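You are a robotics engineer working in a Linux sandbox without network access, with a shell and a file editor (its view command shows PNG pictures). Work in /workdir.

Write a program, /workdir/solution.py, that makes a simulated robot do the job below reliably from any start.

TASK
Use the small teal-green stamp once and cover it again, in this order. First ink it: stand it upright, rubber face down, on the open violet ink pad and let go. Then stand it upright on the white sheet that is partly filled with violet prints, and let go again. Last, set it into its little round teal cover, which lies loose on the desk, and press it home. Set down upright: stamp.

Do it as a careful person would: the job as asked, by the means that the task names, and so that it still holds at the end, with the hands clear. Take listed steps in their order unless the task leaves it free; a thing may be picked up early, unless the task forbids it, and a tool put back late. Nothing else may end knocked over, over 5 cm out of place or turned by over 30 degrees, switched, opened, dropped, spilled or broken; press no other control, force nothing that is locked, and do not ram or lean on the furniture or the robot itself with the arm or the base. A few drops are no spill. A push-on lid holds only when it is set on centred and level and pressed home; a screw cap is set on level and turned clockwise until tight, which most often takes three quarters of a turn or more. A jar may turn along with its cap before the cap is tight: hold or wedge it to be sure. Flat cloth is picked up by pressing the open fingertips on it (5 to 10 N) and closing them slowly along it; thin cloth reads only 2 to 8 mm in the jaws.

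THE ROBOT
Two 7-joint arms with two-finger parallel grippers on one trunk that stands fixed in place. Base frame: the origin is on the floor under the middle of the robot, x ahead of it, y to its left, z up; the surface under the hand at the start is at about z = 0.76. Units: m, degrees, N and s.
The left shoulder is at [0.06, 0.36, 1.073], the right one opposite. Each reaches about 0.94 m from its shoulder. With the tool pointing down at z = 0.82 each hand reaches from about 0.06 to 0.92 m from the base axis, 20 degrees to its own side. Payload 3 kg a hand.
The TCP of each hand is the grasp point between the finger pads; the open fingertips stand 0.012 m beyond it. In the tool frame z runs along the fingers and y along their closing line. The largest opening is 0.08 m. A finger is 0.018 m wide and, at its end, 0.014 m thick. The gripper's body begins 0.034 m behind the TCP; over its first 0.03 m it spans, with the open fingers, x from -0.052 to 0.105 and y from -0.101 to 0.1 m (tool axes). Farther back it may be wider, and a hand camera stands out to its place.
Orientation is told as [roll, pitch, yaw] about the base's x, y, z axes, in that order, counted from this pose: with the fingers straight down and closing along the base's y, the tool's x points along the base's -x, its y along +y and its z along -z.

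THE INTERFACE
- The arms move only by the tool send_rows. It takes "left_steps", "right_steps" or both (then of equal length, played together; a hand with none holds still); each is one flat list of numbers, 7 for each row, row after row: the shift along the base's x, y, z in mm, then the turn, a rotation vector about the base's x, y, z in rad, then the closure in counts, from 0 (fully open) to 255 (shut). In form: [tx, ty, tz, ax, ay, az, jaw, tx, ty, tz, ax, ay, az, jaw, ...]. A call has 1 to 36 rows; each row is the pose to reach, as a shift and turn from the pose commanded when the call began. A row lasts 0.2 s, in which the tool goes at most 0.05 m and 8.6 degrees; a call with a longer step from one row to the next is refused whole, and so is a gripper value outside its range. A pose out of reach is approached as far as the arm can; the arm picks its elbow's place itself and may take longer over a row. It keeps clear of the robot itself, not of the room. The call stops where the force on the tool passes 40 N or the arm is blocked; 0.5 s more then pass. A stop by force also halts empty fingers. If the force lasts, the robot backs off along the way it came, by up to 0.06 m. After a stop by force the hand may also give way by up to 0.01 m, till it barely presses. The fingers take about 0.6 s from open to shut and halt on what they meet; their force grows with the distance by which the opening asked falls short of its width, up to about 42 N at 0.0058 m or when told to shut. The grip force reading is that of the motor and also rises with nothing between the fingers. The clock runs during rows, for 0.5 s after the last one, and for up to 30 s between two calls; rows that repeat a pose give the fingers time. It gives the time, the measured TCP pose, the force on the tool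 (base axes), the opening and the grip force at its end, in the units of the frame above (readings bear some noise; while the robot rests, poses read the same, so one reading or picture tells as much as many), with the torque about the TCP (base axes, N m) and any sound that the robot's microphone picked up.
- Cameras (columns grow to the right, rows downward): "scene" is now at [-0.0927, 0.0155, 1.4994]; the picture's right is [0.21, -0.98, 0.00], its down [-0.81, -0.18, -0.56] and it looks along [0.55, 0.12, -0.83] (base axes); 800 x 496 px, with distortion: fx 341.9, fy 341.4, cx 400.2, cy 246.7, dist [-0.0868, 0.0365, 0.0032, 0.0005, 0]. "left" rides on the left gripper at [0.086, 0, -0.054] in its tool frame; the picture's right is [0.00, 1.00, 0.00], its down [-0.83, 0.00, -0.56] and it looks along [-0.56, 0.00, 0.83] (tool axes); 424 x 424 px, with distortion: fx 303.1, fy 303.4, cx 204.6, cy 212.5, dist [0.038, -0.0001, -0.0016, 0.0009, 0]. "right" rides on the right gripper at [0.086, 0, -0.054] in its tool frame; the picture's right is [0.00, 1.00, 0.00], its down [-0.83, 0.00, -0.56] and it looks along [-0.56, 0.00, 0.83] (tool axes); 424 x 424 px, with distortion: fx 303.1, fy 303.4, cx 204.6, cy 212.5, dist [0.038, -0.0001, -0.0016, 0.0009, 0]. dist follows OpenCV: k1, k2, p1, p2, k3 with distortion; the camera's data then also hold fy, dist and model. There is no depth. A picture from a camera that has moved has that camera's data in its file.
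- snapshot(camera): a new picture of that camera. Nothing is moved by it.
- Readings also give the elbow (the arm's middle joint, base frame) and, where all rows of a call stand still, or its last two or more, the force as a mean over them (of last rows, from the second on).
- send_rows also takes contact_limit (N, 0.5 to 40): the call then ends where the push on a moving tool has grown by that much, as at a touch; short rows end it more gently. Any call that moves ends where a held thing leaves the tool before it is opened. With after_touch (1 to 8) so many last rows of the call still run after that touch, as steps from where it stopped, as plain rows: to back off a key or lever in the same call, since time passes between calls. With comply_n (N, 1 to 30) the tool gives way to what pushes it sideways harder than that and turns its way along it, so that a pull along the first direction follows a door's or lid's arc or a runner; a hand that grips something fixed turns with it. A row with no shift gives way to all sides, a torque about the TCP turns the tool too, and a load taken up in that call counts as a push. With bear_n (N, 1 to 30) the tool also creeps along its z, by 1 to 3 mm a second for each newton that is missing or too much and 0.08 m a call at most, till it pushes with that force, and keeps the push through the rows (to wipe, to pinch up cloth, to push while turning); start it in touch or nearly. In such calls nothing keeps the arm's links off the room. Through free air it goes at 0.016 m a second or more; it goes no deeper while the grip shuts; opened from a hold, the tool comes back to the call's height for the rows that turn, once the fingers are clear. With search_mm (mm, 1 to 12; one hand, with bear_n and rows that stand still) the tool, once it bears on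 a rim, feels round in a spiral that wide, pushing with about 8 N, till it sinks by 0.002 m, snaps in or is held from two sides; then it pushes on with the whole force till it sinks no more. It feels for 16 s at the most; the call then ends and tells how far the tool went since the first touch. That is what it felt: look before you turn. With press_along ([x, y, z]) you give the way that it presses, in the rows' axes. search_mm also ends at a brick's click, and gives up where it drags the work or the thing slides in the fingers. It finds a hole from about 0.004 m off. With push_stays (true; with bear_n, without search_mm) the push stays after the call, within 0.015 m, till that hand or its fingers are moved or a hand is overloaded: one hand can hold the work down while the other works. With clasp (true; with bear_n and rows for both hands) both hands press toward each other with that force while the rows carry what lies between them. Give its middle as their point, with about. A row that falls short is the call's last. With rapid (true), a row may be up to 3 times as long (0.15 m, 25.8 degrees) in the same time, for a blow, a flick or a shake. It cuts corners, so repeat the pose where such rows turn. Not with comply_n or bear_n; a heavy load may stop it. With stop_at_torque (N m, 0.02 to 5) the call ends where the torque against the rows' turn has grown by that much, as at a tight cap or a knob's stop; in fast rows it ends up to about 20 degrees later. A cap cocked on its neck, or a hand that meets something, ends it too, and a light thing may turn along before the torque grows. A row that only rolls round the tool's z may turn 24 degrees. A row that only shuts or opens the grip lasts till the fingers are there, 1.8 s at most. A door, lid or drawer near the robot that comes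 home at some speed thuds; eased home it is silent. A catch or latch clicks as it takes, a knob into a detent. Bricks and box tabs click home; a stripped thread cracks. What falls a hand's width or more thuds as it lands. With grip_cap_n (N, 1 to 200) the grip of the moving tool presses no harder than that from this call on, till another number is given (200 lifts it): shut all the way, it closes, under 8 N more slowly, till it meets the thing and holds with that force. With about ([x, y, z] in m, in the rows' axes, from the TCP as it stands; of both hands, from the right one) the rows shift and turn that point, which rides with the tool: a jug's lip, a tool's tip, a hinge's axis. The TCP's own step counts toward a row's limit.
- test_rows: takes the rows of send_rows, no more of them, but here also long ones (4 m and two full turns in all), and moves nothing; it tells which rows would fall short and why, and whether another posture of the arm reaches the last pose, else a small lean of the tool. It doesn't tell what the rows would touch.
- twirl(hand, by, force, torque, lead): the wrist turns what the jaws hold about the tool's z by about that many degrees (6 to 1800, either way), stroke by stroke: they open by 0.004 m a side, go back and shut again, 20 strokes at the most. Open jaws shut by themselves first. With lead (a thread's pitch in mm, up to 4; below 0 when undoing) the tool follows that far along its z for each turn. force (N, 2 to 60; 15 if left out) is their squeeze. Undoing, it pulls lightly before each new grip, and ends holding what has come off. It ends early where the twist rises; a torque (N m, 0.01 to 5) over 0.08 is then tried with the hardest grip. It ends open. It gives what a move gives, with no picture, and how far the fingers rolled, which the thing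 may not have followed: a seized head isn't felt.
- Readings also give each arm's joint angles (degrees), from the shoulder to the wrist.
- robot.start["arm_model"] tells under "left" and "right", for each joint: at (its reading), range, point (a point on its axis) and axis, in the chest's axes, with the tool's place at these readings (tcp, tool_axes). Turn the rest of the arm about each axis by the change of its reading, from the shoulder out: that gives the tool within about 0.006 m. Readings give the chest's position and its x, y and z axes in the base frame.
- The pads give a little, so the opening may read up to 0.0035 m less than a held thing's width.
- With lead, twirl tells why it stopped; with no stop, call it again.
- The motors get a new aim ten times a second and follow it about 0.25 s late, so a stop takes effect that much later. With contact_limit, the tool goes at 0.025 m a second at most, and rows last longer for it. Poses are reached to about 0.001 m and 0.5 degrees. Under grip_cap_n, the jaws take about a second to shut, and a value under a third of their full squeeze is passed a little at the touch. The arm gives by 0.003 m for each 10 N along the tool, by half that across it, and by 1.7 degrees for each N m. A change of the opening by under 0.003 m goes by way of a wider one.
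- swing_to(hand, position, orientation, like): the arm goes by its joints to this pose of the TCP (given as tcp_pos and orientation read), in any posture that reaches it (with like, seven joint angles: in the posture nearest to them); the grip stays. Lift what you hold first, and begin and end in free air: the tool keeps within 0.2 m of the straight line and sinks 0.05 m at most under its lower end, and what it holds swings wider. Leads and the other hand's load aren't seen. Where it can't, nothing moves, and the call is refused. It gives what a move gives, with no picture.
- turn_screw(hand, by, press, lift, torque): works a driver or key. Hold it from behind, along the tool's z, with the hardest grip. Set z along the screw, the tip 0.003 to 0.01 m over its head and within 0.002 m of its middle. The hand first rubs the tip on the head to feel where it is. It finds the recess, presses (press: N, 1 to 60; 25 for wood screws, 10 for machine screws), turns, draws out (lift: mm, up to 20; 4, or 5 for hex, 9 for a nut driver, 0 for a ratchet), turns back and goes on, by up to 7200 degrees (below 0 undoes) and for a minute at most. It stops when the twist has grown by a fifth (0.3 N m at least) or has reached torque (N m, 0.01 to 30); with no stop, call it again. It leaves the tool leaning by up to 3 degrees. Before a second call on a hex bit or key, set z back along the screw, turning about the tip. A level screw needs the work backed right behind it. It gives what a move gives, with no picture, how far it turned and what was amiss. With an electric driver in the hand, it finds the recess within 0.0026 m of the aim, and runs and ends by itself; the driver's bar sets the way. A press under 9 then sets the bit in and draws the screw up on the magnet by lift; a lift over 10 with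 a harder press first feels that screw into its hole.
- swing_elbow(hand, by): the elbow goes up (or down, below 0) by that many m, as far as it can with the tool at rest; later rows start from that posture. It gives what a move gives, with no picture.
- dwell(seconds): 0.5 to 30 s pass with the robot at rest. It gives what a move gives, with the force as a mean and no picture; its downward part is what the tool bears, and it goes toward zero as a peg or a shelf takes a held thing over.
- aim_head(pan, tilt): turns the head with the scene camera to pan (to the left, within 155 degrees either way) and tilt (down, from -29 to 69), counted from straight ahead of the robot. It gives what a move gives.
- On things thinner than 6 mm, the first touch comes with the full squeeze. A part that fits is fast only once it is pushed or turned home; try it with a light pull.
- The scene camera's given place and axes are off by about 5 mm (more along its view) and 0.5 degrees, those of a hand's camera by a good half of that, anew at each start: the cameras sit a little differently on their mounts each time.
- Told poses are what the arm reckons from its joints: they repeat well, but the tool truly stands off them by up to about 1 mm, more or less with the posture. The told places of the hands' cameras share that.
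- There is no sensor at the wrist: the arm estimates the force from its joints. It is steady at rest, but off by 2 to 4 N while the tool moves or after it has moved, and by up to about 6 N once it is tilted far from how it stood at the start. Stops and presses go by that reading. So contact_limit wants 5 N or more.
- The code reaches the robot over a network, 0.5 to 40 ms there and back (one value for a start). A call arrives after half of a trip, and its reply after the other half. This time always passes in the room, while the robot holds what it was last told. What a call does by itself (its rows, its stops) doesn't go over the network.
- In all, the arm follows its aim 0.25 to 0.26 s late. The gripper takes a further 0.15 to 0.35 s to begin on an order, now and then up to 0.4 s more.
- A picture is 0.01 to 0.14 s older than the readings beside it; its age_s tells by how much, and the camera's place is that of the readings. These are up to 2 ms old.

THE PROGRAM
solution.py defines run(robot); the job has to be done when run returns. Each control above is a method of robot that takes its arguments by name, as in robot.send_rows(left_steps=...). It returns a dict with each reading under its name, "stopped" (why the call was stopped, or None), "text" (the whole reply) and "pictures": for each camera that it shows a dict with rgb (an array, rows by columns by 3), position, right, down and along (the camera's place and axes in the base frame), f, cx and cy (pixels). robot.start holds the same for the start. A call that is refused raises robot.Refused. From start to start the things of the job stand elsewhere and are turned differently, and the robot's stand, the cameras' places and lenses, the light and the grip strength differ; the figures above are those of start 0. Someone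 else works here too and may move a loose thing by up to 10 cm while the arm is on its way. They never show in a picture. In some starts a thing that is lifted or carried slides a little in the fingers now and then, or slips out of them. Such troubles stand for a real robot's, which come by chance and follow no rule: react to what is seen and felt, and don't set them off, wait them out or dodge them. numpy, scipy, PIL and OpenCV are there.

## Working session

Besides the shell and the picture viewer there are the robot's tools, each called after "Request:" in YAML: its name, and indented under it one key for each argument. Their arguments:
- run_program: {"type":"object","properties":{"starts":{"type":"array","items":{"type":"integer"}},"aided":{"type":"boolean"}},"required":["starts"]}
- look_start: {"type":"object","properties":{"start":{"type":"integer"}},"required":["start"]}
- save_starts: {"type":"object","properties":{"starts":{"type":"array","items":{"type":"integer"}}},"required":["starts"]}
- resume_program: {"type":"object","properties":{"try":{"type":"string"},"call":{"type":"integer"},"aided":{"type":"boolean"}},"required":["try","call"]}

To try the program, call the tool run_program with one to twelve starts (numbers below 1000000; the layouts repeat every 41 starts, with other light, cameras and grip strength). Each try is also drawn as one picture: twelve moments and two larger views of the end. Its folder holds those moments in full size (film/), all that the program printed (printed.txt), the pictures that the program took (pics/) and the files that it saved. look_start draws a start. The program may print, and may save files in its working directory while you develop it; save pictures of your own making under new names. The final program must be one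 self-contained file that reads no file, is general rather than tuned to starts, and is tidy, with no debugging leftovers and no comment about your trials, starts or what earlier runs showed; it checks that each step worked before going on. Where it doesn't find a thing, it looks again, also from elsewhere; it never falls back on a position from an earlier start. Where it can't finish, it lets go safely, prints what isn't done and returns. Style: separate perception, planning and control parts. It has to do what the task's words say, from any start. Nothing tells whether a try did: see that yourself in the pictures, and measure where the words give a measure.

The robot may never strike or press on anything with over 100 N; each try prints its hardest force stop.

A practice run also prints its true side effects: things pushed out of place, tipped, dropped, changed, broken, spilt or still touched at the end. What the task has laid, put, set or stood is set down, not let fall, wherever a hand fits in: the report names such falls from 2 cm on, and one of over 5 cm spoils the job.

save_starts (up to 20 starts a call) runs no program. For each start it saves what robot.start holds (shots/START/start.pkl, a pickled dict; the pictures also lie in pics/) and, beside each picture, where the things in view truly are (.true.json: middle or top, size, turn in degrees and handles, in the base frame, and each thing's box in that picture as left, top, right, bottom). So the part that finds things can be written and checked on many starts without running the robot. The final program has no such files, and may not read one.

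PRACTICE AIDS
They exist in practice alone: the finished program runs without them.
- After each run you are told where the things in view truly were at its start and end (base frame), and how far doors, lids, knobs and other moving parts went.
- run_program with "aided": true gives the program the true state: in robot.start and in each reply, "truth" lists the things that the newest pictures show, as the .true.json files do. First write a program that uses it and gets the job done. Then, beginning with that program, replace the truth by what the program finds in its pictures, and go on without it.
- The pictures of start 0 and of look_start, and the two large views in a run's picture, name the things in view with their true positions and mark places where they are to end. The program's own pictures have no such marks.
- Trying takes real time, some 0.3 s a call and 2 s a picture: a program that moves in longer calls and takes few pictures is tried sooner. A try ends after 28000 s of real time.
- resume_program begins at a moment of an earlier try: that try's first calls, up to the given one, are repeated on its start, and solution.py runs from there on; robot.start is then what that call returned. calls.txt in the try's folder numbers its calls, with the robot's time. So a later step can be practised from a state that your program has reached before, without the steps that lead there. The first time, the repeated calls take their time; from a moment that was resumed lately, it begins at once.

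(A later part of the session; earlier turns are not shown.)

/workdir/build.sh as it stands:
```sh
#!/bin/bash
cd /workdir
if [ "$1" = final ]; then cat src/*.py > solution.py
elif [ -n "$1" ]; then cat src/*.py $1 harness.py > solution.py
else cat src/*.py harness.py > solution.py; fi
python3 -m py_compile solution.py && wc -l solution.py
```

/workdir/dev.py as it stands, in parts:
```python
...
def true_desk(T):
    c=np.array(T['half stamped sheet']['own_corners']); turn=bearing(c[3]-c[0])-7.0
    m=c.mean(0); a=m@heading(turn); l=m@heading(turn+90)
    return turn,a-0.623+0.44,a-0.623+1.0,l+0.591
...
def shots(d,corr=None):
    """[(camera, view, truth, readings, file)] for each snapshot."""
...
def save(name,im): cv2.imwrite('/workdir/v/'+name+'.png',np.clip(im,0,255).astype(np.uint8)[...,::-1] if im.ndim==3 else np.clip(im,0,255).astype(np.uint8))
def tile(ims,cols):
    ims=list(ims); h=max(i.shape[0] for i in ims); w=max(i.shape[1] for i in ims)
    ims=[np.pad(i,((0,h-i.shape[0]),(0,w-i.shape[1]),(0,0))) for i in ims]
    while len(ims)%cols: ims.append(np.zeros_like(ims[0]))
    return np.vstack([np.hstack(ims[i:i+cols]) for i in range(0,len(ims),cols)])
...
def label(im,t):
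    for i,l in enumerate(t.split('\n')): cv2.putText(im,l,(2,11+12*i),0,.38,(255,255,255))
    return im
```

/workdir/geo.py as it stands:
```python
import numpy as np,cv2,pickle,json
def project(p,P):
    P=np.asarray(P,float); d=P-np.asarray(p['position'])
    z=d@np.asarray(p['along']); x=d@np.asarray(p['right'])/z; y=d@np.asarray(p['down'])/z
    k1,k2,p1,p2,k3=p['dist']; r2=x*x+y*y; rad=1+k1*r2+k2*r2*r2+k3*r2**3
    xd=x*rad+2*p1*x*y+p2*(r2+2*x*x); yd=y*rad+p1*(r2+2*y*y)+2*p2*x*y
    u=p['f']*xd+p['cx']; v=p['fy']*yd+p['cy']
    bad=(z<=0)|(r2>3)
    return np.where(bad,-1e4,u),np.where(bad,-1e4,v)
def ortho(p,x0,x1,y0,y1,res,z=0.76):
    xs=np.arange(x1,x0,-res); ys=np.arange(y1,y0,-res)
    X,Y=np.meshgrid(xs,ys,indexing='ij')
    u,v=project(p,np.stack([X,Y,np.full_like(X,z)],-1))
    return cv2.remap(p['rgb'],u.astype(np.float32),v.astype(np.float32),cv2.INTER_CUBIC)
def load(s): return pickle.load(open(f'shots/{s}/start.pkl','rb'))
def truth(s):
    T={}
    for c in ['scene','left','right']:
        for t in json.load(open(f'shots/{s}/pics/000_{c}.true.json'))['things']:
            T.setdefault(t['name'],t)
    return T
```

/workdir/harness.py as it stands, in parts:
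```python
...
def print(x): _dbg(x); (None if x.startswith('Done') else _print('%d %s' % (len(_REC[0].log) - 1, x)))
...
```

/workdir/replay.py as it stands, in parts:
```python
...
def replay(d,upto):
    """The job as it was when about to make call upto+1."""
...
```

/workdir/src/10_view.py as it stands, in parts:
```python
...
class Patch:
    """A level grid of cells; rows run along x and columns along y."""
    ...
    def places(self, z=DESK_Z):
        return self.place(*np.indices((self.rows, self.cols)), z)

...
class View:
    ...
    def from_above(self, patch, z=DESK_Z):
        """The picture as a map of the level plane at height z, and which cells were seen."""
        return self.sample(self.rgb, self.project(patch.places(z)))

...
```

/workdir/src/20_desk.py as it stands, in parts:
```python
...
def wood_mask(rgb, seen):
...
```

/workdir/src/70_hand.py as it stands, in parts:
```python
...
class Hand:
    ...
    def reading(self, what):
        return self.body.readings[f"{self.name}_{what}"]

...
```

Request:
run_program:
  starts: [200,201,202,203,204,205,206,207,208,209,210,211]

```text
start 200: the program ran to its end; ended at 146 s after 78 calls; force stops 0; side effects: none; picture: runs/044_start200/film.png
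truly, at the start (base frame, m): teal smile stamp middle [0.603, 0.311, 0.78], turned -51.0 degrees; violet ink pad middle [0.657, 0.055, 0.766], turned -168.0 degrees; half stamped sheet middle [0.723, -0.141, 0.76], its own corners [[0.563, -0.055, 0.76], [0.589, -0.264, 0.76], [0.884, -0.227, 0.76], [0.858, -0.019, 0.761]], 100% lying open; cover of the teal stamp middle [0.73, 0.181, 0.763], turned -12.0 degrees; pink wink stamp middle [0.738, -0.015, 0.782], turned -50.0 degrees; cover of the pink stamp middle [0.738, -0.015, 0.763], turned -50.0 degrees; cream heart stamp middle [0.771, -0.009, 0.782], turned -100.0 degrees; cover of the cream stamp middle [0.771, -0.009, 0.763], turned -100.0 degrees
truly, at the end (base frame, m): teal smile stamp middle [0.73, 0.181, 0.782], turned -65.0 degrees; violet ink pad middle [0.658, 0.055, 0.766], turned -168.0 degrees; half stamped sheet middle [0.73, -0.146, 0.76], its own corners [[0.567, -0.065, 0.76], [0.6, -0.273, 0.76], [0.893, -0.226, 0.76], [0.861, -0.019, 0.761]], 100% lying open; cover of the teal stamp middle [0.73, 0.181, 0.763], turned -12.0 degrees; lid of the red ink pad middle [0.64, -0.68, 0.77], turned -86.0 degrees; red ink pad middle [0.64, -0.678, 0.766], turned -86.0 degrees
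Done: look over the desk.
Done: ink the stamp.
Done: stamp the sheet.
Done: cover the stamp.

start 201: the program ran to its end; ended at 150 s after 81 calls; force stops 0; side effects: none; picture: runs/044_start201/film.png
truly, at the start (base frame, m): teal smile stamp middle [0.545, 0.292, 0.78], turned 157.0 degrees; violet ink pad middle [0.788, 0.078, 0.766], turned -73.0 degrees; half stamped sheet middle [0.673, -0.141, 0.76], its own corners [[0.513, -0.055, 0.76], [0.539, -0.264, 0.76], [0.834, -0.227, 0.76], [0.808, -0.019, 0.761]], 100% lying open; cover of the teal stamp middle [0.599, 0.205, 0.763], turned -51.0 degrees; pink wink stamp middle [0.688, -0.015, 0.782], turned -50.0 degrees; cover of the pink stamp middle [0.688, -0.015, 0.763], turned -50.0 degrees; cream heart stamp middle [0.721, -0.009, 0.782], turned -100.0 degrees; cover of the cream stamp middle [0.721, -0.009, 0.763], turned -100.0 degrees; lid of the violet ink pad middle [0.75, 0.25, 0.766], turned -90.0 degrees
truly, at the end (base frame, m): teal smile stamp middle [0.599, 0.206, 0.782], turned 157.0 degrees; violet ink pad middle [0.789, 0.078, 0.766], turned -73.0 degrees; half stamped sheet middle [0.673, -0.141, 0.76], its own corners [[0.513, -0.055, 0.76], [0.539, -0.264, 0.76], [0.834, -0.227, 0.76], [0.808, -0.019, 0.761]], 100% lying open; cover of the teal stamp middle [0.599, 0.206, 0.763], turned -51.0 degrees; lid of the red ink pad middle [0.59, -0.68, 0.77], turned -86.0 degrees; red ink pad middle [0.59, -0.678, 0.766], turned -86.0 degrees
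Done: look over the desk.
Done: ink the stamp.
Done: stamp the sheet.
Done: cover the stamp.

start 202: the program ran to its end; ended at 153 s after 84 calls; force stops 0; side effects: none; picture: runs/044_start202/film.png
truly, at the start (base frame, m): teal smile stamp middle [0.588, 0.221, 0.78], turned 78.0 degrees; violet ink pad middle [0.567, 0.091, 0.766], turned 152.0 degrees; half stamped sheet middle [0.673, -0.091, 0.76], its own corners [[0.513, -0.005, 0.76], [0.539, -0.214, 0.76], [0.834, -0.177, 0.76], [0.808, 0.031, 0.761]], 100% lying open; cover of the teal stamp middle [0.713, 0.136, 0.763], turned -97.0 degrees; pink wink stamp middle [0.688, 0.035, 0.782], turned -50.0 degrees; cover of the pink stamp middle [0.688, 0.035, 0.763], turned -50.0 degrees; cream heart stamp middle [0.721, 0.041, 0.782], turned -100.0 degrees; cover of the cream stamp middle [0.721, 0.041, 0.763], turned -100.0 degrees; lid of the violet ink pad middle [0.75, 0.3, 0.766], turned -90.0 degrees
truly, at the end (base frame, m): teal smile stamp middle [0.714, 0.136, 0.782], turned 73.0 degrees; violet ink pad middle [0.568, 0.09, 0.766], turned 152.0 degrees; half stamped sheet middle [0.677, -0.082, 0.76], its own corners [[0.533, 0.03, 0.76], [0.524, -0.18, 0.76], [0.82, -0.194, 0.76], [0.83, 0.016, 0.761]], 100% lying open; cover of the teal stamp middle [0.714, 0.136, 0.763], turned -97.0 degrees; lid of the red ink pad middle [0.59, -0.63, 0.77], turned -86.0 degrees; red ink pad middle [0.59, -0.628, 0.766], turned -86.0 degrees; lid of the green ink pad middle [0.585, -0.75, 0.77], turned -93.0 degrees; green ink pad middle [0.585, -0.748, 0.766], turned -93.0 degrees
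Done: look over the desk.
Trying to ink the stamp: the stamp is not where it was.
Done: ink the stamp.
Done: stamp the sheet.
Done: cover the stamp.

start 203: the program ran to its end; ended at 169 s after 92 calls; force stops 0; side effects: none; picture: runs/044_start203/film.png
truly, at the start (base frame, m): teal smile stamp middle [0.578, 0.215, 0.78], turned -72.0 degrees; violet ink pad middle [0.64, 0.124, 0.766], turned 68.0 degrees; half stamped sheet middle [0.673, -0.141, 0.76], its own corners [[0.513, -0.055, 0.76], [0.539, -0.264, 0.76], [0.834, -0.227, 0.76], [0.808, -0.019, 0.761]], 100% lying open; cover of the teal stamp middle [0.754, 0.182, 0.763], turned 124.0 degrees; pink wink stamp middle [0.688, -0.015, 0.782], turned -50.0 degrees; cream heart stamp middle [0.721, -0.009, 0.782], turned -100.0 degrees; cover of the pink stamp middle [0.688, -0.015, 0.763], turned -50.0 degrees; cover of the cream stamp middle [0.721, -0.009, 0.763], turned -100.0 degrees; lid of the violet ink pad middle [0.75, 0.25, 0.766], turned -90.0 degrees
truly, at the end (base frame, m): teal smile stamp middle [0.754, 0.181, 0.782], turned -46.0 degrees; violet ink pad middle [0.64, 0.124, 0.766], turned 68.0 degrees; half stamped sheet middle [0.673, -0.141, 0.76], its own corners [[0.513, -0.055, 0.76], [0.539, -0.263, 0.76], [0.833, -0.227, 0.76], [0.808, -0.018, 0.761]], 100% lying open; cover of the teal stamp middle [0.754, 0.181, 0.763], turned 124.0 degrees; lid of the red ink pad middle [0.59, -0.68, 0.77], turned -86.0 degrees; red ink pad middle [0.59, -0.678, 0.766], turned -86.0 degrees
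Done: look over the desk.
Trying to ink the stamp: the stamp is not where it was.
Done: ink the stamp.
Done: stamp the sheet.
Done: cover the stamp.

start 204: the program ran to its end; ended at 163 s after 89 calls; force stops 0; side effects: none; picture: runs/044_start204/film.png
truly, at the start (base frame, m): teal smile stamp middle [0.513, 0.136, 0.78], turned 44.0 degrees; violet ink pad middle [0.548, 0.033, 0.766], turned -64.0 degrees; half stamped sheet middle [0.623, -0.141, 0.76], its own corners [[0.463, -0.055, 0.76], [0.489, -0.264, 0.76], [0.784, -0.227, 0.76], [0.758, -0.019, 0.761]], 100% lying open; cover of the teal stamp middle [0.659, 0.164, 0.763], turned -136.0 degrees; lid of the violet ink pad middle [0.7, 0.25, 0.766], turned -90.0 degrees; pink wink stamp middle [0.638, -0.015, 0.782], turned -50.0 degrees; cream heart stamp middle [0.671, -0.009, 0.782], turned -100.0 degrees; cover of the pink stamp middle [0.638, -0.015, 0.763], turned -50.0 degrees; cover of the cream stamp middle [0.671, -0.009, 0.763], turned -100.0 degrees
truly, at the end (base frame, m): teal smile stamp middle [0.659, 0.164, 0.782], turned 54.0 degrees; violet ink pad middle [0.548, 0.033, 0.766], turned -64.0 degrees; half stamped sheet middle [0.624, -0.142, 0.76], its own corners [[0.463, -0.057, 0.76], [0.49, -0.265, 0.76], [0.785, -0.226, 0.76], [0.757, -0.018, 0.761]], 100% lying open; cover of the teal stamp middle [0.659, 0.164, 0.763], turned -136.0 degrees; lid of the red ink pad middle [0.54, -0.68, 0.77], turned -86.0 degrees; red ink pad middle [0.54, -0.678, 0.766], turned -86.0 degrees; lid of the violet ink pad middle [0.7, 0.25, 0.766], turned -90.0 degrees
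Done: look over the desk.
Trying to ink the stamp: the stamp is not where it was.
Done: ink the stamp.
Done: stamp the sheet.
Done: cover the stamp.

start 205: the program ran to its end; ended at 146 s after 78 calls; force stops 0; side effects: none; picture: runs/044_start205/film.png
truly, at the start (base frame, m): teal smile stamp middle [0.795, 0.075, 0.78], turned -137.0 degrees; violet ink pad middle [0.493, 0.129, 0.766], turned -41.0 degrees; half stamped sheet middle [0.623, -0.191, 0.76], its own corners [[0.463, -0.105, 0.76], [0.489, -0.314, 0.76], [0.784, -0.277, 0.76], [0.758, -0.069, 0.761]], 100% lying open; cover of the teal stamp middle [0.561, 0.018, 0.763], turned 39.0 degrees; lid of the violet ink pad middle [0.7, 0.2, 0.766], turned -90.0 degrees; pink wink stamp middle [0.638, -0.065, 0.782], turned -50.0 degrees; cream heart stamp middle [0.671, -0.059, 0.782], turned -100.0 degrees; cover of the pink stamp middle [0.638, -0.065, 0.763], turned -50.0 degrees; cover of the cream stamp middle [0.671, -0.059, 0.763], turned -100.0 degrees
truly, at the end (base frame, m): teal smile stamp middle [0.561, 0.018, 0.782], turned -151.0 degrees; violet ink pad middle [0.493, 0.128, 0.766], turned -41.0 degrees; half stamped sheet middle [0.619, -0.187, 0.76], its own corners [[0.461, -0.097, 0.76], [0.482, -0.306, 0.76], [0.777, -0.278, 0.76], [0.757, -0.069, 0.761]], 100% lying open; cover of the teal stamp middle [0.561, 0.018, 0.763], turned 39.0 degrees; lid of the red ink pad middle [0.54, -0.73, 0.77], turned -86.0 degrees; red ink pad middle [0.54, -0.728, 0.766], turned -86.0 degrees; lid of the violet ink pad middle [0.7, 0.2, 0.766], turned -90.0 degrees
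Done: look over the desk.
Done: ink the stamp.
Done: stamp the sheet.
Done: cover the stamp.

start 206: the program ran to its end; ended at 159 s after 88 calls; force stops 0; side effects: none; picture: runs/044_start206/film.png
truly, at the start (base frame, m): teal smile stamp middle [0.63, 0.169, 0.78], turned 133.0 degrees; violet ink pad middle [0.599, 0.003, 0.766], turned -92.0 degrees; half stamped sheet middle [0.673, -0.191, 0.76], its own corners [[0.513, -0.105, 0.76], [0.539, -0.314, 0.76], [0.834, -0.277, 0.76], [0.808, -0.069, 0.761]], 100% lying open; cover of the teal stamp middle [0.685, 0.094, 0.763], turned 5.0 degrees; pink wink stamp middle [0.688, -0.065, 0.782], turned -50.0 degrees; cover of the pink stamp middle [0.688, -0.065, 0.763], turned -50.0 degrees; cream heart stamp middle [0.721, -0.059, 0.782], turned -100.0 degrees; cover of the cream stamp middle [0.721, -0.059, 0.763], turned -100.0 degrees; lid of the violet ink pad middle [0.75, 0.2, 0.766], turned -90.0 degrees
truly, at the end (base frame, m): teal smile stamp middle [0.686, 0.094, 0.782], turned 131.0 degrees; violet ink pad middle [0.599, 0.003, 0.766], turned -92.0 degrees; half stamped sheet middle [0.678, -0.193, 0.76], its own corners [[0.517, -0.107, 0.76], [0.543, -0.315, 0.76], [0.838, -0.278, 0.76], [0.812, -0.07, 0.761]], 100% lying open; cover of the teal stamp middle [0.686, 0.094, 0.763], turned 5.0 degrees; lid of the red ink pad middle [0.59, -0.73, 0.77], turned -86.0 degrees; red ink pad middle [0.59, -0.728, 0.766], turned -86.0 degrees
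Done: look over the desk.
Trying to ink the stamp: the stamp is not where it was.
Done: ink the stamp.
Done: stamp the sheet.
Done: cover the stamp.

start 207: the program ran to its end; ended at 136 s after 69 calls; force stops 0; side effects: none; picture: runs/044_start207/film.png
truly, at the start (base frame, m): teal smile stamp middle [0.522, 0.295, 0.78], turned 97.0 degrees; violet ink pad middle [0.486, 0.119, 0.766], turned 89.0 degrees; half stamped sheet middle [0.623, -0.091, 0.76], its own corners [[0.463, -0.005, 0.76], [0.489, -0.214, 0.76], [0.784, -0.177, 0.76], [0.758, 0.031, 0.761]], 100% lying open; cover of the teal stamp middle [0.819, 0.358, 0.763], turned 111.0 degrees; pink wink stamp middle [0.638, 0.035, 0.782], turned -50.0 degrees; lid of the violet ink pad middle [0.7, 0.3, 0.766], turned -90.0 degrees; cover of the pink stamp middle [0.638, 0.035, 0.763], turned -50.0 degrees; cream heart stamp middle [0.671, 0.041, 0.782], turned -100.0 degrees; cover of the cream stamp middle [0.671, 0.041, 0.763], turned -100.0 degrees
truly, at the end (base frame, m): teal smile stamp middle [0.546, -0.11, 0.78], turned 97.0 degrees; violet ink pad middle [0.487, 0.119, 0.766], turned 89.0 degrees; half stamped sheet middle [0.623, -0.091, 0.76], its own corners [[0.463, -0.005, 0.76], [0.489, -0.214, 0.76], [0.784, -0.177, 0.76], [0.758, 0.031, 0.761]], 100% lying open; cover of the teal stamp middle [0.819, 0.358, 0.763], turned 111.0 degrees; lid of the red ink pad middle [0.54, -0.63, 0.77], turned -86.0 degrees; red ink pad middle [0.54, -0.628, 0.766], turned -86.0 degrees; lid of the green ink pad middle [0.535, -0.75, 0.77], turned -93.0 degrees; pink wink stamp middle [0.638, 0.035, 0.782], turned -50.0 degrees; green ink pad middle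 [0.535, -0.748, 0.766], turned -93.0 degrees; lid of the violet ink pad middle [0.7, 0.3, 0.766], turned -90.0 degrees; cover of the pink stamp middle [0.638, 0.035, 0.763], turned -50.0 degrees; cream heart stamp middle [0.671, 0.041, 0.782], turned -100.0 degrees
Done: look over the desk.
Done: ink the stamp.
Done: stamp the sheet.
Trying to cover the stamp: neither arm has a way to move the stamp.
Trying to cover the stamp: neither arm has a way to move the stamp.
Trying to cover the stamp: neither arm has a way to move the stamp.
Gave up: too many attempts failed. Not done: cover the stamp.

start 208: the program ran to its end; ended at 156 s after 78 calls; force stops 0; side effects: none; picture: runs/044_start208/film.png
truly, at the start (base frame, m): teal smile stamp middle [0.217, 0.698, 0.78], turned 28.0 degrees; violet ink pad middle [0.552, 0.643, 0.766], turned -59.0 degrees; half stamped sheet middle [0.576, 0.376, 0.76], its own corners [[0.402, 0.324, 0.76], [0.568, 0.195, 0.76], [0.75, 0.429, 0.76], [0.585, 0.558, 0.761]], 100% lying open; cover of the teal stamp middle [0.695, 0.637, 0.763], turned -75.0 degrees; lid of the violet ink pad middle [0.354, 0.707, 0.766], turned -45.0 degrees
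truly, at the end (base frame, m): teal smile stamp middle [0.695, 0.637, 0.782], turned -50.0 degrees; violet ink pad middle [0.552, 0.643, 0.766], turned -59.0 degrees; half stamped sheet middle [0.58, 0.378, 0.76], its own corners [[0.412, 0.309, 0.76], [0.589, 0.196, 0.76], [0.748, 0.446, 0.76], [0.571, 0.559, 0.761]], 100% lying open; cover of the teal stamp middle [0.695, 0.637, 0.763], turned -75.0 degrees; pink wink stamp middle [0.497, 0.476, 0.782], turned -5.0 degrees; cream heart stamp middle [0.516, 0.503, 0.782], turned -55.0 degrees
Done: look over the desk.
Done: ink the stamp.
Done: stamp the sheet.
Done: cover the stamp.

start 209: the program ran to its end; ended at 155 s after 78 calls; force stops 0; side effects: none; picture: runs/044_start209/film.png
truly, at the start (base frame, m): teal smile stamp middle [0.681, 0.254, 0.78], turned -94.0 degrees; violet ink pad middle [0.797, 0.134, 0.766], turned -143.0 degrees; half stamped sheet middle [0.723, -0.141, 0.76], its own corners [[0.563, -0.055, 0.76], [0.589, -0.264, 0.76], [0.884, -0.227, 0.76], [0.858, -0.019, 0.761]], 100% lying open; cover of the teal stamp middle [0.902, 0.107, 0.763], turned 124.0 degrees; pink wink stamp middle [0.738, -0.015, 0.782], turned -50.0 degrees; cover of the pink stamp middle [0.738, -0.015, 0.763], turned -50.0 degrees; cream heart stamp middle [0.771, -0.009, 0.782], turned -100.0 degrees; cover of the cream stamp middle [0.771, -0.009, 0.763], turned -100.0 degrees; lid of the violet ink pad middle [0.8, 0.25, 0.766], turned -90.0 degrees
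truly, at the end (base frame, m): teal smile stamp middle [0.901, 0.108, 0.782], turned -17.0 degrees; violet ink pad middle [0.798, 0.134, 0.766], turned -143.0 degrees; half stamped sheet middle [0.721, -0.14, 0.76], its own corners [[0.561, -0.053, 0.76], [0.585, -0.262, 0.76], [0.88, -0.227, 0.76], [0.856, -0.019, 0.761]], 100% lying open; lid of the red ink pad middle [0.64, -0.68, 0.77], turned -86.0 degrees; red ink pad middle [0.64, -0.678, 0.766], turned -86.0 degrees
Done: look over the desk.
Done: ink the stamp.
Done: stamp the sheet.
Done: cover the stamp.

start 210: the program ran to its end; ended at 151 s after 78 calls; force stops 0; side effects: none; picture: runs/044_start210/film.png
truly, at the start (base frame, m): teal smile stamp middle [0.641, 0.257, 0.78], turned -95.0 degrees; violet ink pad middle [0.618, 0.132, 0.766], turned -75.0 degrees; half stamped sheet middle [0.723, -0.091, 0.76], its own corners [[0.563, -0.005, 0.76], [0.589, -0.214, 0.76], [0.884, -0.177, 0.76], [0.858, 0.031, 0.761]], 100% lying open; cover of the teal stamp middle [0.92, 0.322, 0.763], turned -83.0 degrees; pink wink stamp middle [0.738, 0.035, 0.782], turned -50.0 degrees; cover of the pink stamp middle [0.738, 0.035, 0.763], turned -50.0 degrees; cream heart stamp middle [0.771, 0.041, 0.782], turned -100.0 degrees; cover of the cream stamp middle [0.771, 0.041, 0.763], turned -100.0 degrees; lid of the violet ink pad middle [0.8, 0.3, 0.766], turned -90.0 degrees
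truly, at the end (base frame, m): teal smile stamp middle [0.92, 0.322, 0.782], turned -78.0 degrees; violet ink pad middle [0.619, 0.132, 0.766], turned -75.0 degrees; half stamped sheet middle [0.722, -0.099, 0.76], its own corners [[0.558, -0.02, 0.76], [0.592, -0.227, 0.76], [0.885, -0.178, 0.76], [0.851, 0.029, 0.761]], 100% lying open; cover of the teal stamp middle [0.92, 0.322, 0.763], turned -83.0 degrees; lid of the red ink pad middle [0.64, -0.63, 0.77], turned -86.0 degrees; red ink pad middle [0.64, -0.628, 0.766], turned -86.0 degrees
Done: look over the desk.
Done: ink the stamp.
Done: stamp the sheet.
Done: cover the stamp.

start 211: the program ran to its end; ended at 158 s after 88 calls; force stops 0; side effects: none; picture: runs/044_start211/film.png
truly, at the start (base frame, m): teal smile stamp middle [0.611, 0.116, 0.78], turned -67.0 degrees; violet ink pad middle [0.527, 0.05, 0.766], turned -29.0 degrees; half stamped sheet middle [0.623, -0.141, 0.76], its own corners [[0.463, -0.055, 0.76], [0.489, -0.264, 0.76], [0.784, -0.227, 0.76], [0.758, -0.019, 0.761]], 100% lying open; cover of the teal stamp middle [0.584, 0.265, 0.763], turned 173.0 degrees; lid of the violet ink pad middle [0.7, 0.25, 0.766], turned -90.0 degrees; pink wink stamp middle [0.638, -0.015, 0.782], turned -50.0 degrees; cream heart stamp middle [0.671, -0.009, 0.782], turned -100.0 degrees; cover of the pink stamp middle [0.638, -0.015, 0.763], turned -50.0 degrees; cover of the cream stamp middle [0.671, -0.009, 0.763], turned -100.0 degrees
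truly, at the end (base frame, m): teal smile stamp middle [0.584, 0.265, 0.782], turned -62.0 degrees; violet ink pad middle [0.527, 0.05, 0.766], turned -29.0 degrees; half stamped sheet middle [0.623, -0.141, 0.76], its own corners [[0.463, -0.054, 0.76], [0.488, -0.262, 0.76], [0.783, -0.228, 0.76], [0.758, -0.019, 0.761]], 100% lying open; cover of the teal stamp middle [0.584, 0.265, 0.763], turned 173.0 degrees; lid of the red ink pad middle [0.54, -0.68, 0.77], turned -86.0 degrees; red ink pad middle [0.54, -0.678, 0.766], turned -86.0 degrees; lid of the violet ink pad middle [0.7, 0.25, 0.766], turned -90.0 degrees
Done: look over the desk.
Trying to ink the stamp: the stamp is not where it was.
Done: ink the stamp.
Done: stamp the sheet.
Done: cover the stamp.
```

View /workdir/runs/044_start207/film.png

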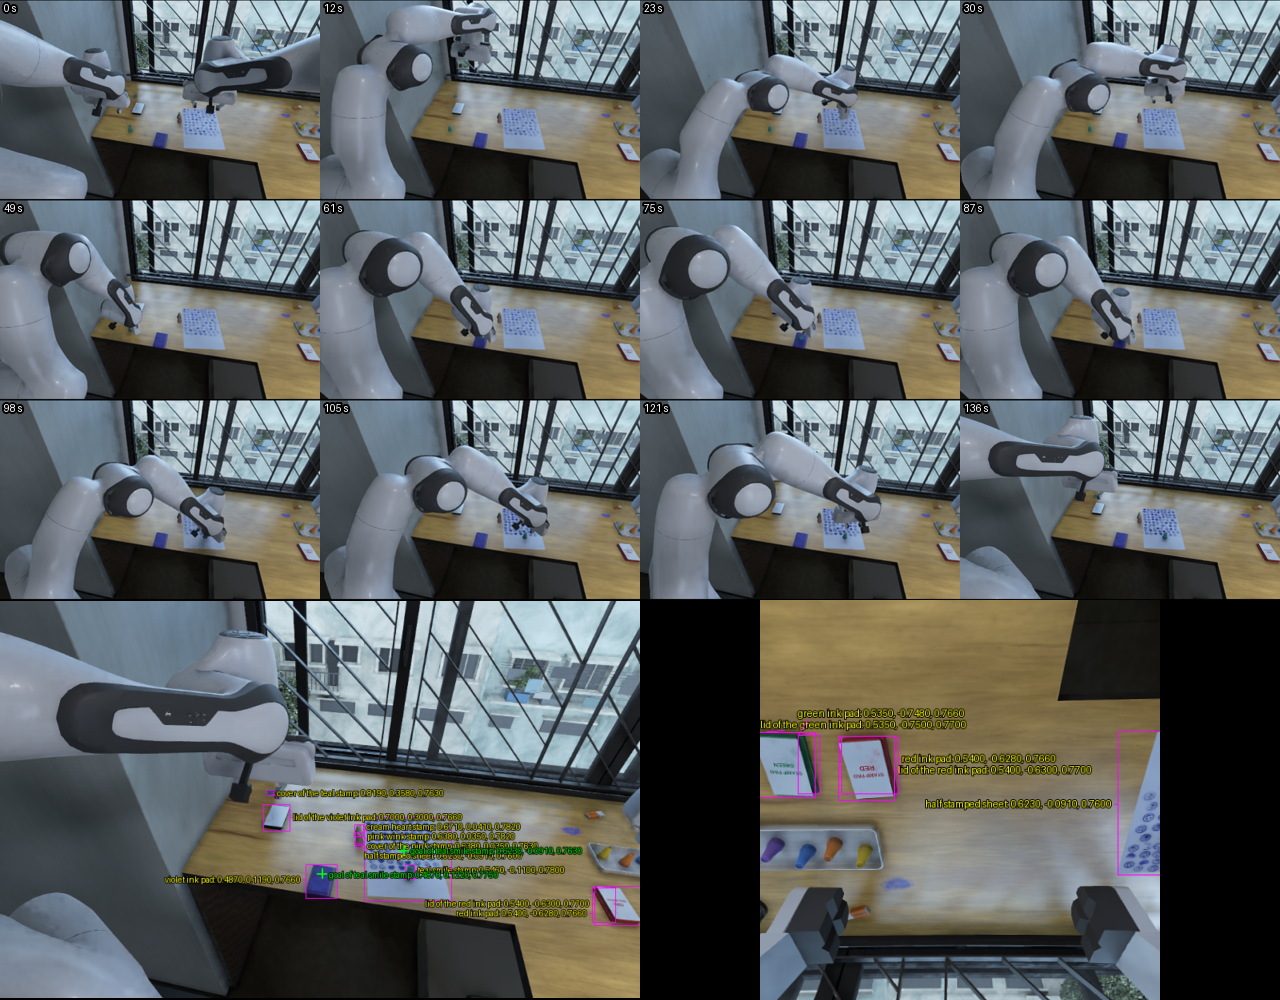

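```bash
cd /workdir && ls runs/044_start207 runs/044_start207/pics | head -80; cut -c1-150 runs/044_start207/calls.txt | tail -30; cat res2.py; cat replay.py
```

```text
runs/044_start207:
calls.txt
film
film.png
pics
printed.txt
solution.py

runs/044_start207/pics:
000_left.json
000_left.png
000_right.json
000_right.png
000_scene.json
000_scene.png
006_left.json
006_left.png
009_left.json
009_left.png
011_left.json
011_left.png
013_left.json
013_left.png
016_left.json
016_left.png
018_left.json
018_left.png
021_left.json
021_left.png
023_left.json
023_left.png
026_left.json
026_left.png
029_left.json
029_left.png
033_left.json
033_left.png
040_left.json
040_left.png
043_left.json
043_left.png
049_left.json
049_left.png
052_left.json
052_left.png
056_left.json
056_left.png
063_left.json
063_left.png
066_left.json
066_left.png
073_left.json
073_left.png
077_left.json
077_left.png
079_left.json
079_left.png
083_left.json
083_left.png
085_left.json
085_left.png
40 74.9 s send_rows
41 74.9 s snapshot
42 76.5 s send_rows
43 80.5 s send_rows
44 80.5 s snapshot
45 82.2 s send_rows
46 86.9 s send_rows
47 91.4 s send_rows
48 93.0 s send_rows
49 93.0 s snapshot
50 96.6 s send_rows
51 98.0 s send_rows
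52 98.0 s snapshot
53 99.6 s send_rows
54 100.3 s send_rows
55 102.5 s send_rows
56 104.6 s send_rows
57 104.6 s snapshot
58 110.4 s send_rows
59 112.2 s send_rows
60 112.2 s snapshot
61 115.3 s send_rows
62 115.4 s snapshot
63 120.8 s send_rows
64 123.8 s send_rows
65 123.9 s snapshot
66 127.0 s send_rows
67 127.0 s snapshot
68 132.7 s send_rows
69 136.1 s send_rows


# ---- practice only: answer the first calls from a log, then go on with the resumed robot ----
import pickle as _pk, glob as _glob, os as _os
_FROM, _UPTO = '/workdir/runs/041_start131', 67
_run0 = run
class _Spliced:
    def __init__(s, robot):
        s._r, s.Refused, s.i = robot, robot.Refused, 0
        s.log = _pk.load(open(_FROM + '/log.pkl', 'rb')); s.start = s.log[0][2]
        rest = [f for f in sorted(_glob.glob(_FROM + '/pics/*.png')) if not _os.path.basename(f).startswith('000_')]
        for c, p in s.start['pictures'].items(): p['rgb'] = cv2.imread(f'{_FROM}/pics/000_{c}.png')[..., ::-1].copy()
        for n, k, r in s.log[1:]:
            for c, p in r['pictures'].items(): p['rgb'] = cv2.imread(rest.pop(0))[..., ::-1].copy()
    def __getattr__(s, name):
        def call(**k):
            global CARRY_HEIGHTS
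            s.i += 1
            CARRY_HEIGHTS = (0.028, 0.062) if s.i < _UPTO else (0.031, 0.062)
            if s.i > _UPTO: return getattr(s._r, name)(**k)
            assert s.log[s.i][0] == name, (s.i, name)
            return s.log[s.i][2]
        return call
def run(robot): _run0(_Spliced(robot))
import dev
from dev import *
class Stop(BaseException): pass
class Replay:
    class Refused(Exception): pass
    def __init__(s,log,upto): s.log=log; s.i=0; s.upto=upto; s.start=log[0][2]
    def __getattr__(s,name):
        def call(**k):
            if s.i>=s.upto: raise Stop()
            s.i+=1; n,kk,r=s.log[s.i]; assert n==name,(s.i,n,name); return r
        return call
def replay(d,upto):
    """The job as it was when about to make call upto+1."""
    log=runlog('runs/'+d); jobs=[]; init=Job.__init__
    def grab(self,robot): init(self,robot); jobs.append(self)
    Job.__init__=grab; dev.print=lambda *a:None
    try: run(Replay(log,upto))
    except Stop: pass
    Job.__init__=init; del dev.print
    T={}
    for x in log[:upto+1]: T.update(things(x[2]))
    return jobs[0],T
```

```bash
cd /workdir && ./build.sh; cat dev.py | head -40; cat t4.py; grep -h plan_carry runs/*_start{2,43,84,125}/debug.txt 2>/dev/null
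```

```text
2016 solution.py
import glob,pickle,json,numpy as np,cv2
src=''.join(open(f).read() for f in sorted(glob.glob('/workdir/src/*.py')))
exec(compile(src,'sol','exec'))
from geo import load,truth
def true_desk(T):
    c=np.array(T['half stamped sheet']['own_corners']); turn=bearing(c[3]-c[0])-7.0
    m=c.mean(0); a=m@heading(turn); l=m@heading(turn+90)
    return turn,a-0.623+0.44,a-0.623+1.0,l+0.591
np.set_printoptions(precision=3,suppress=True,linewidth=200)
import os
def runlog(d):
    log=pickle.load(open(d+'/log.pkl','rb'))
    fs=sorted(glob.glob(d+'/pics/*.png'),key=lambda f:int(os.path.basename(f).split('_')[0]))
    rest=[f for f in fs if not os.path.basename(f).startswith('000_')]
    for c,p in log[0][2]['pictures'].items(): p['rgb']=cv2.imread(f'{d}/pics/000_{c}.png')[...,::-1].copy()
    for n,k,r in log[1:]:
        for c,p in r['pictures'].items():
            f=rest.pop(0); assert c in f,(f,c); p['rgb']=cv2.imread(f)[...,::-1].copy(); p['file']=f
    return log
class Fake:
    class Refused(Exception): pass
    def __init__(s,start): s.start=start
def things(r):
    t=r.get('truth') or []
    return {x['name']:x for x in (t['things'] if isinstance(t,dict) else t)}
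def shots(d,corr=None):
    """[(camera, view, truth, readings, file)] for each snapshot."""
    log=runlog(d); body=Body(Fake(log[0][2])); H={n:Hand(body,n) for n in ('left','right')}; T=things(log[0][2]); out=[]
    for n,c in (corr or {}).items(): H[n].correction=c
    for n,k,r in log[1:]:
        T={**T,**things(r)}
        if n=='snapshot':
            c=k['camera']; v=View.of(r['pictures'][c])
            out.append((c,H[c].dress(v) if c in H else v,T,body.readings,r['pictures'][c]['file']))
        elif 'left_tcp_pos' in r: body.readings=r
    return out
def save(name,im): cv2.imwrite('/workdir/v/'+name+'.png',np.clip(im,0,255).astype(np.uint8)[...,::-1] if im.ndim==3 else np.clip(im,0,255).astype(np.uint8))
def tile(ims,cols):
    ims=list(ims); h=max(i.shape[0] for i in ims); w=max(i.shape[1] for i in ims)
    ims=[np.pad(i,((0,h-i.shape[0]),(0,w-i.shape[1]),(0,0))) for i in ims]
from dev import *
import time,sys
def setup(s,hand='left'):
    d=load(s); T=truth(s)
    t,n,f,w=true_desk(T); desk=Desk(t,n,f,w)
    ob=Obstacles(desk)
    m=np.array(T['half stamped sheet']['centre'])
    for a,l in ((0.015,0.126),(0.048,0.132)): ob=ob.changed(m+a*heading(t)+l*heading(t+90),0.016,0.045)
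    arm=Arm(d['arm_model'][hand],d['chest position'],d['chest axes'])
    o=d[hand+'_orientation']
    return d,T,desk,ob,arm,np.radians(d[hand+'_joint angles']),np.array([*d[hand+'_tcp_pos'],o[2],o[1],o[0]])
def go(P,path,tips=None):
    q,least,_=P.trace(P.joints,path[None],P.fingers,P.obstacles)
    P.joints,P.pose=q[0],path[-1]; return least[0]
np.set_printoptions(precision=3,suppress=True,linewidth=200)
if __name__=='__main__':
  for s in map(int,sys.argv[1:]):
    d,T,desk,ob,arm,q,pose=setup(s)
    foot=lambda n:np.array([*T[n]['centre'][:2],T[n].get('foot_top_z',[.76,.76])[1 if 'pad' in n else 0]])
    st=foot('teal smile stamp')
    P=Planner(arm,q,pose,0.08,ob.changed(st,0.014,0.04)); t0=time.time(); out=''
    for k in range(5):
        r=P.route_to_view(desk.place(desk.near+0.25,desk.wall-0.18-0.11*k),0.42)
        out+=' none' if r is None else ' (%d %d %d)'%(r[-1,3],r[-1,4],1000*go(P,r))
    print(s,out,'%.1fs'%(time.time()-t0),end=' ')
    for n in ('violet ink pad','half stamped sheet','cover of the teal stamp'):
        t0=time.time(); P.obstacles=ob.changed(st,0.014,st[2]-.72)
        c=P.carry(st,foot(n),ob)
        if c is None: print('| NONE',end=' '); continue
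        m=go(P,c.hold.approach); P.obstacles=ob; P.fingers=finger_balls(0.02); m2=go(P,np.vstack([P.pose[None],c.transfer,shifted(c.transfer[-1],0.03*UP)[None]])); P.fingers=finger_balls(0.05)
        print('| p%d y%d>%d z%.2f m%d %d c%d %.1fs'%(c.transfer[0,4],c.transfer[0,3],c.transfer[-1,3],c.transfer[0,2],m*1000,m2*1000,c.cost,time.time()-t0),end=' ')
        st=foot(n)
    print()
   21 plan_carry left pitch 0>0 yaw -15>-15 z 0.816 cost 15
   37 plan_carry left pitch 0>0 yaw -15>-15 z 0.816 cost 7
   49 plan_carry left pitch 0>0 yaw -45>-45 z 0.816 cost 5
   65 plan_carry left pitch 0>0 yaw -45>45 z 0.816 cost 16
   77 plan_carry left pitch 0>0 yaw -15>45 z 0.816 cost 12
   90 plan_carry left pitch 0>0 yaw 30>45 z 0.816 cost 4
   21 plan_carry left pitch 0>0 yaw -15>-15 z 0.816 cost 13
   28 plan_carry left pitch 0>0 yaw 75>75 z 0.816 cost 8
   38 plan_carry left pitch 0>0 yaw 75>75 z 0.816 cost 103
   39 plan_carry left pitch 0>0 yaw 75>75 z 0.816 cost 109
   48 plan_carry left pitch -1>-1 yaw -105>-12 z 0.796 cost 152
   66 plan_carry left pitch -22>58 yaw -13>-13 z 0.796 cost 103
   79 plan_carry left pitch 0>0 yaw -15>-15 z 0.816 cost 9
   21 plan_carry left pitch 0>0 yaw -45>-45 z 0.818 cost 22
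   29 plan_carry left pitch 0>0 yaw 60>60 z 0.818 cost 20
   47 plan_carry left pitch 0>0 yaw 60>45 z 0.818 cost 12
   65 plan_carry left pitch -18>-18 yaw 30>90 z 0.818 cost 42
   21 plan_carry left pitch 0>0 yaw 75>75 z 0.824 cost 23
   28 plan_carry left pitch 0>0 yaw 60>60 z 0.824 cost 12
   45 plan_carry left pitch 0>0 yaw 60>60 z 0.824 cost 13
   63 plan_carry left pitch 0>0 yaw 60>90 z 0.824 cost 16
   21 plan_carry left pitch 0>0 yaw -45>-45 z 0.818 cost 22
   39 plan_carry left pitch 0>0 yaw -45>-45 z 0.818 cost 12
   57 plan_carry left pitch 0>0 yaw -45>90 z 0.818 cost 21
   21 plan_carry left pitch 0>0 yaw -45>-45 z 0.818 cost 21
   28 plan_carry left pitch 0>0 yaw 75>60 z 0.818 cost 16
   46 plan_carry left pitch 0>0 yaw 60>45 z 0.818 cost 11
   64 plan_carry left pitch -18>-18 yaw 30>90 z 0.818 cost 39
   83 plan_carry left pitch -18>-18 yaw 15>90 z 0.818 cost 40
   99 plan_carry left pitch 18>18 yaw -61>12 z 0.796 cost 89
  116 plan_carry left pitch -22>57 yaw 2>-27 z 0.796 cost 142
  129 plan_carry left pitch 32>32 yaw -60>-75 z 0.818 cost 75
```

Request:
run_program:
  starts: [207]
  aided: true

```text
start 207: the program ran to its end; ended at 151 s after 76 calls; force stops 0; side effects: none; picture: runs/045_start207/film.png
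truly, at the start (base frame, m): teal smile stamp middle [0.522, 0.295, 0.78], turned 97.0 degrees; violet ink pad middle [0.486, 0.119, 0.766], turned 89.0 degrees; half stamped sheet middle [0.623, -0.091, 0.76], its own corners [[0.463, -0.005, 0.76], [0.489, -0.214, 0.76], [0.784, -0.177, 0.76], [0.758, 0.031, 0.761]], 100% lying open; cover of the teal stamp middle [0.819, 0.358, 0.763], turned 111.0 degrees; pink wink stamp middle [0.638, 0.035, 0.782], turned -50.0 degrees; lid of the violet ink pad middle [0.7, 0.3, 0.766], turned -90.0 degrees; cover of the pink stamp middle [0.638, 0.035, 0.763], turned -50.0 degrees; cream heart stamp middle [0.671, 0.041, 0.782], turned -100.0 degrees; cover of the cream stamp middle [0.671, 0.041, 0.763], turned -100.0 degrees
truly, at the end (base frame, m): teal smile stamp middle [0.547, -0.109, 0.78], turned 85.0 degrees; violet ink pad middle [0.486, 0.119, 0.766], turned 89.0 degrees; half stamped sheet middle [0.618, -0.089, 0.76], its own corners [[0.457, -0.006, 0.76], [0.486, -0.214, 0.76], [0.78, -0.172, 0.76], [0.751, 0.035, 0.761]], 100% lying open; cover of the teal stamp middle [0.819, 0.358, 0.763], turned 111.0 degrees; lid of the red ink pad middle [0.54, -0.63, 0.77], turned -86.0 degrees; red ink pad middle [0.54, -0.628, 0.766], turned -86.0 degrees; lid of the green ink pad middle [0.535, -0.75, 0.77], turned -93.0 degrees; pink wink stamp middle [0.638, 0.035, 0.782], turned -50.0 degrees; green ink pad middle [0.535, -0.748, 0.766], turned -93.0 degrees; lid of the violet ink pad middle [0.7, 0.3, 0.766], turned -90.0 degrees; cover of the pink stamp middle [0.638, 0.035, 0.763], turned -50.0 degrees; cream heart stamp middle [0.671, 0.041, 0.782], turned -100.0 degrees
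23 Trying to ink the stamp: the stamp is not where it was.
64 Trying to cover the stamp: neither arm has a way to move the stamp.
69 Trying to cover the stamp: neither arm has a way to move the stamp.
74 Trying to cover the stamp: neither arm has a way to move the stamp.
74 Gave up: too many attempts failed. Not done: cover the stamp.
76 calls, pictures 26, cpu 30
```

```bash
cd /workdir && cat runs/045_start207/debug.txt | cut -c1-170 | head -30; cat > t57.py <<'E'
from replay import *
j,T=replay('045_start207',63)
print(j.desk, true_desk(T)); print(j.cover.place, j.hand.pose, j.hand.reading('joint angles'))
h=j.map.heights; P=j.map.patch
lab,n=ndimage.label(h>0)
for k in range(1,n+1):
    m=lab==k; print(k,m.sum(),P.places()[m].mean(0),h[m].max())
E
python3 t57.py
```

```text
   13 find sheet True [ 546. -110.  760.]
   21 calibrate [-4.6 -1.   3.7 -4.1  2.9  0. ]
   21 find pad True [486. 120. 772.]
   21 find cover True [819.1 356.9 762. ] sup 1.00 err [ 0.1 -1.1 -0.1] true tilt 0
   21 find stamp True [523.3 294.6 760. ] tilt 0 sup 0.99 err [ 1.3 -0.4 -0.4] true tilt 0
Done: look over the desk.
   21 plan_carry left pitch 0>0 yaw -45>-45 z 0.821 cost 22
   23 find stamp True [470.7 337.8 760. ] tilt 0 sup 1.00 err [ 0.7 -0.2 -0.4] true tilt 0
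Trying to ink the stamp: the stamp is not where it was.
   26 find lost False
   28 find lost True [470.  337.7 760. ] tilt 0 level 0 err [ 0.  -0.3 -0.4] true tilt 0
   28 plan_carry left pitch 0>0 yaw 60>60 z 0.821 cost 23
   30 find stamp True [470.3 338.2 760. ] tilt 0 sup 1.00 err [ 0.3  0.2 -0.4] true tilt 0
   33 find stamp True [470.  337.4 760. ] tilt 0 sup 1.00 err [ 0.  -0.6 -0.4] true tilt 0
   38 look_holding foot [ 0.3 -0.3 30.4] axis [-0.3  0.4] sup 1.00 open 18.7 z 30.2 tilt 0.6 err [ 0.5 -1.3 -0.2] true tilt 1
   38 find pad True [486. 118. 772.]
   41 look_holding foot [ 0.3 -0.2 30.4] axis [-0.3  0.3] sup 1.00 open 18.5 z 16.9 tilt 0.6 err [-0.3 -1.4 -0.5] true tilt 1
   43 dab True z 43.6 F [-3.9, 2.9, 17.1]
   46 find stamp True [486.  119.7 772. ] tilt 0 sup 1.00 err [-0.  -0.3 -0.4] true tilt 0
Done: ink the stamp.
   46 plan_carry left pitch 0>0 yaw 60>45 z 0.821 cost 12
   48 find stamp True [486.1 119.7 772. ] tilt 0 sup 0.98 err [ 0.1 -0.3 -0.4] true tilt 0
   51 find stamp True [485.9 119.7 772. ] tilt 0 sup 1.00 err [-0.1 -0.3 -0.4] true tilt 0
   56 look_holding foot [ 0.9 -0.2 29.9] axis [-0.6  0.1] sup 0.94 open 19.0 z 31.3 tilt 0.8 err [ 0.1 -1.1 -1. ] true tilt 0
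   56 find sheet True [ 546. -110.  760.]
   59 look_holding foot [ 0.7 -0.2 29.9] axis [-0.5  0.2] sup 1.00 open 18.7 z 5.2 tilt 0.7 err [ 0.  -0.6 -0.2] true tilt 0
   61 dab True z 29.7 F [-2.1, 3.8, 12.0]
   64 find stamp True [ 547.7 -109.3  760. ] tilt 0 sup 0.93 err [ 0.7 -0.3 -0.4] true tilt 0
Done: stamp the sheet.
Trying to cover the stamp: neither arm has a way to move the stamp.
Desk(turn=0.0, near=np.float64(0.44400000000000006), far=np.float64(0.8520000000000001), wall=np.float64(0.5)) (np.float64(0.9390261417978847), np.float64(0.43395427501681444), np.float64(0.9939542750168144), np.float64(0.4916257828283568))
[0.819 0.357 0.762] [ 0.546 -0.109  0.845 45.2    0.1   -0.2  ] [29.1, 39.7, 16.9, 97.3, -15.0, 45.0, 98.1]
1 30 [0.636 0.034 0.76 ] 0.04500000000000004
2 23 [0.67  0.042 0.76 ] 0.04500000000000004
```

```bash
cd /workdir && cat > t58.py <<'E'
from dev import *
import sys
S=shots('runs/'+sys.argv[1])[:5]
patch=Patch(0.2,-0.4,250,280,0.004)
ims=[];ms=[];raw=[]
for c,v,T,r,f in S:
    rgb,seen=v.from_above(patch); m=wood_mask(rgb,seen)
    ims.append((rgb*seen[...,None])[::-1,::-1]); ms.append(np.dstack([m*255.]*3)[::-1,::-1]); raw.append(cv2.resize(v.rgb,(280,280)))
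save('d207',tile(raw+ims+ms,5))
E
python3 t58.py 045_start207
```

```text
(no output)
```

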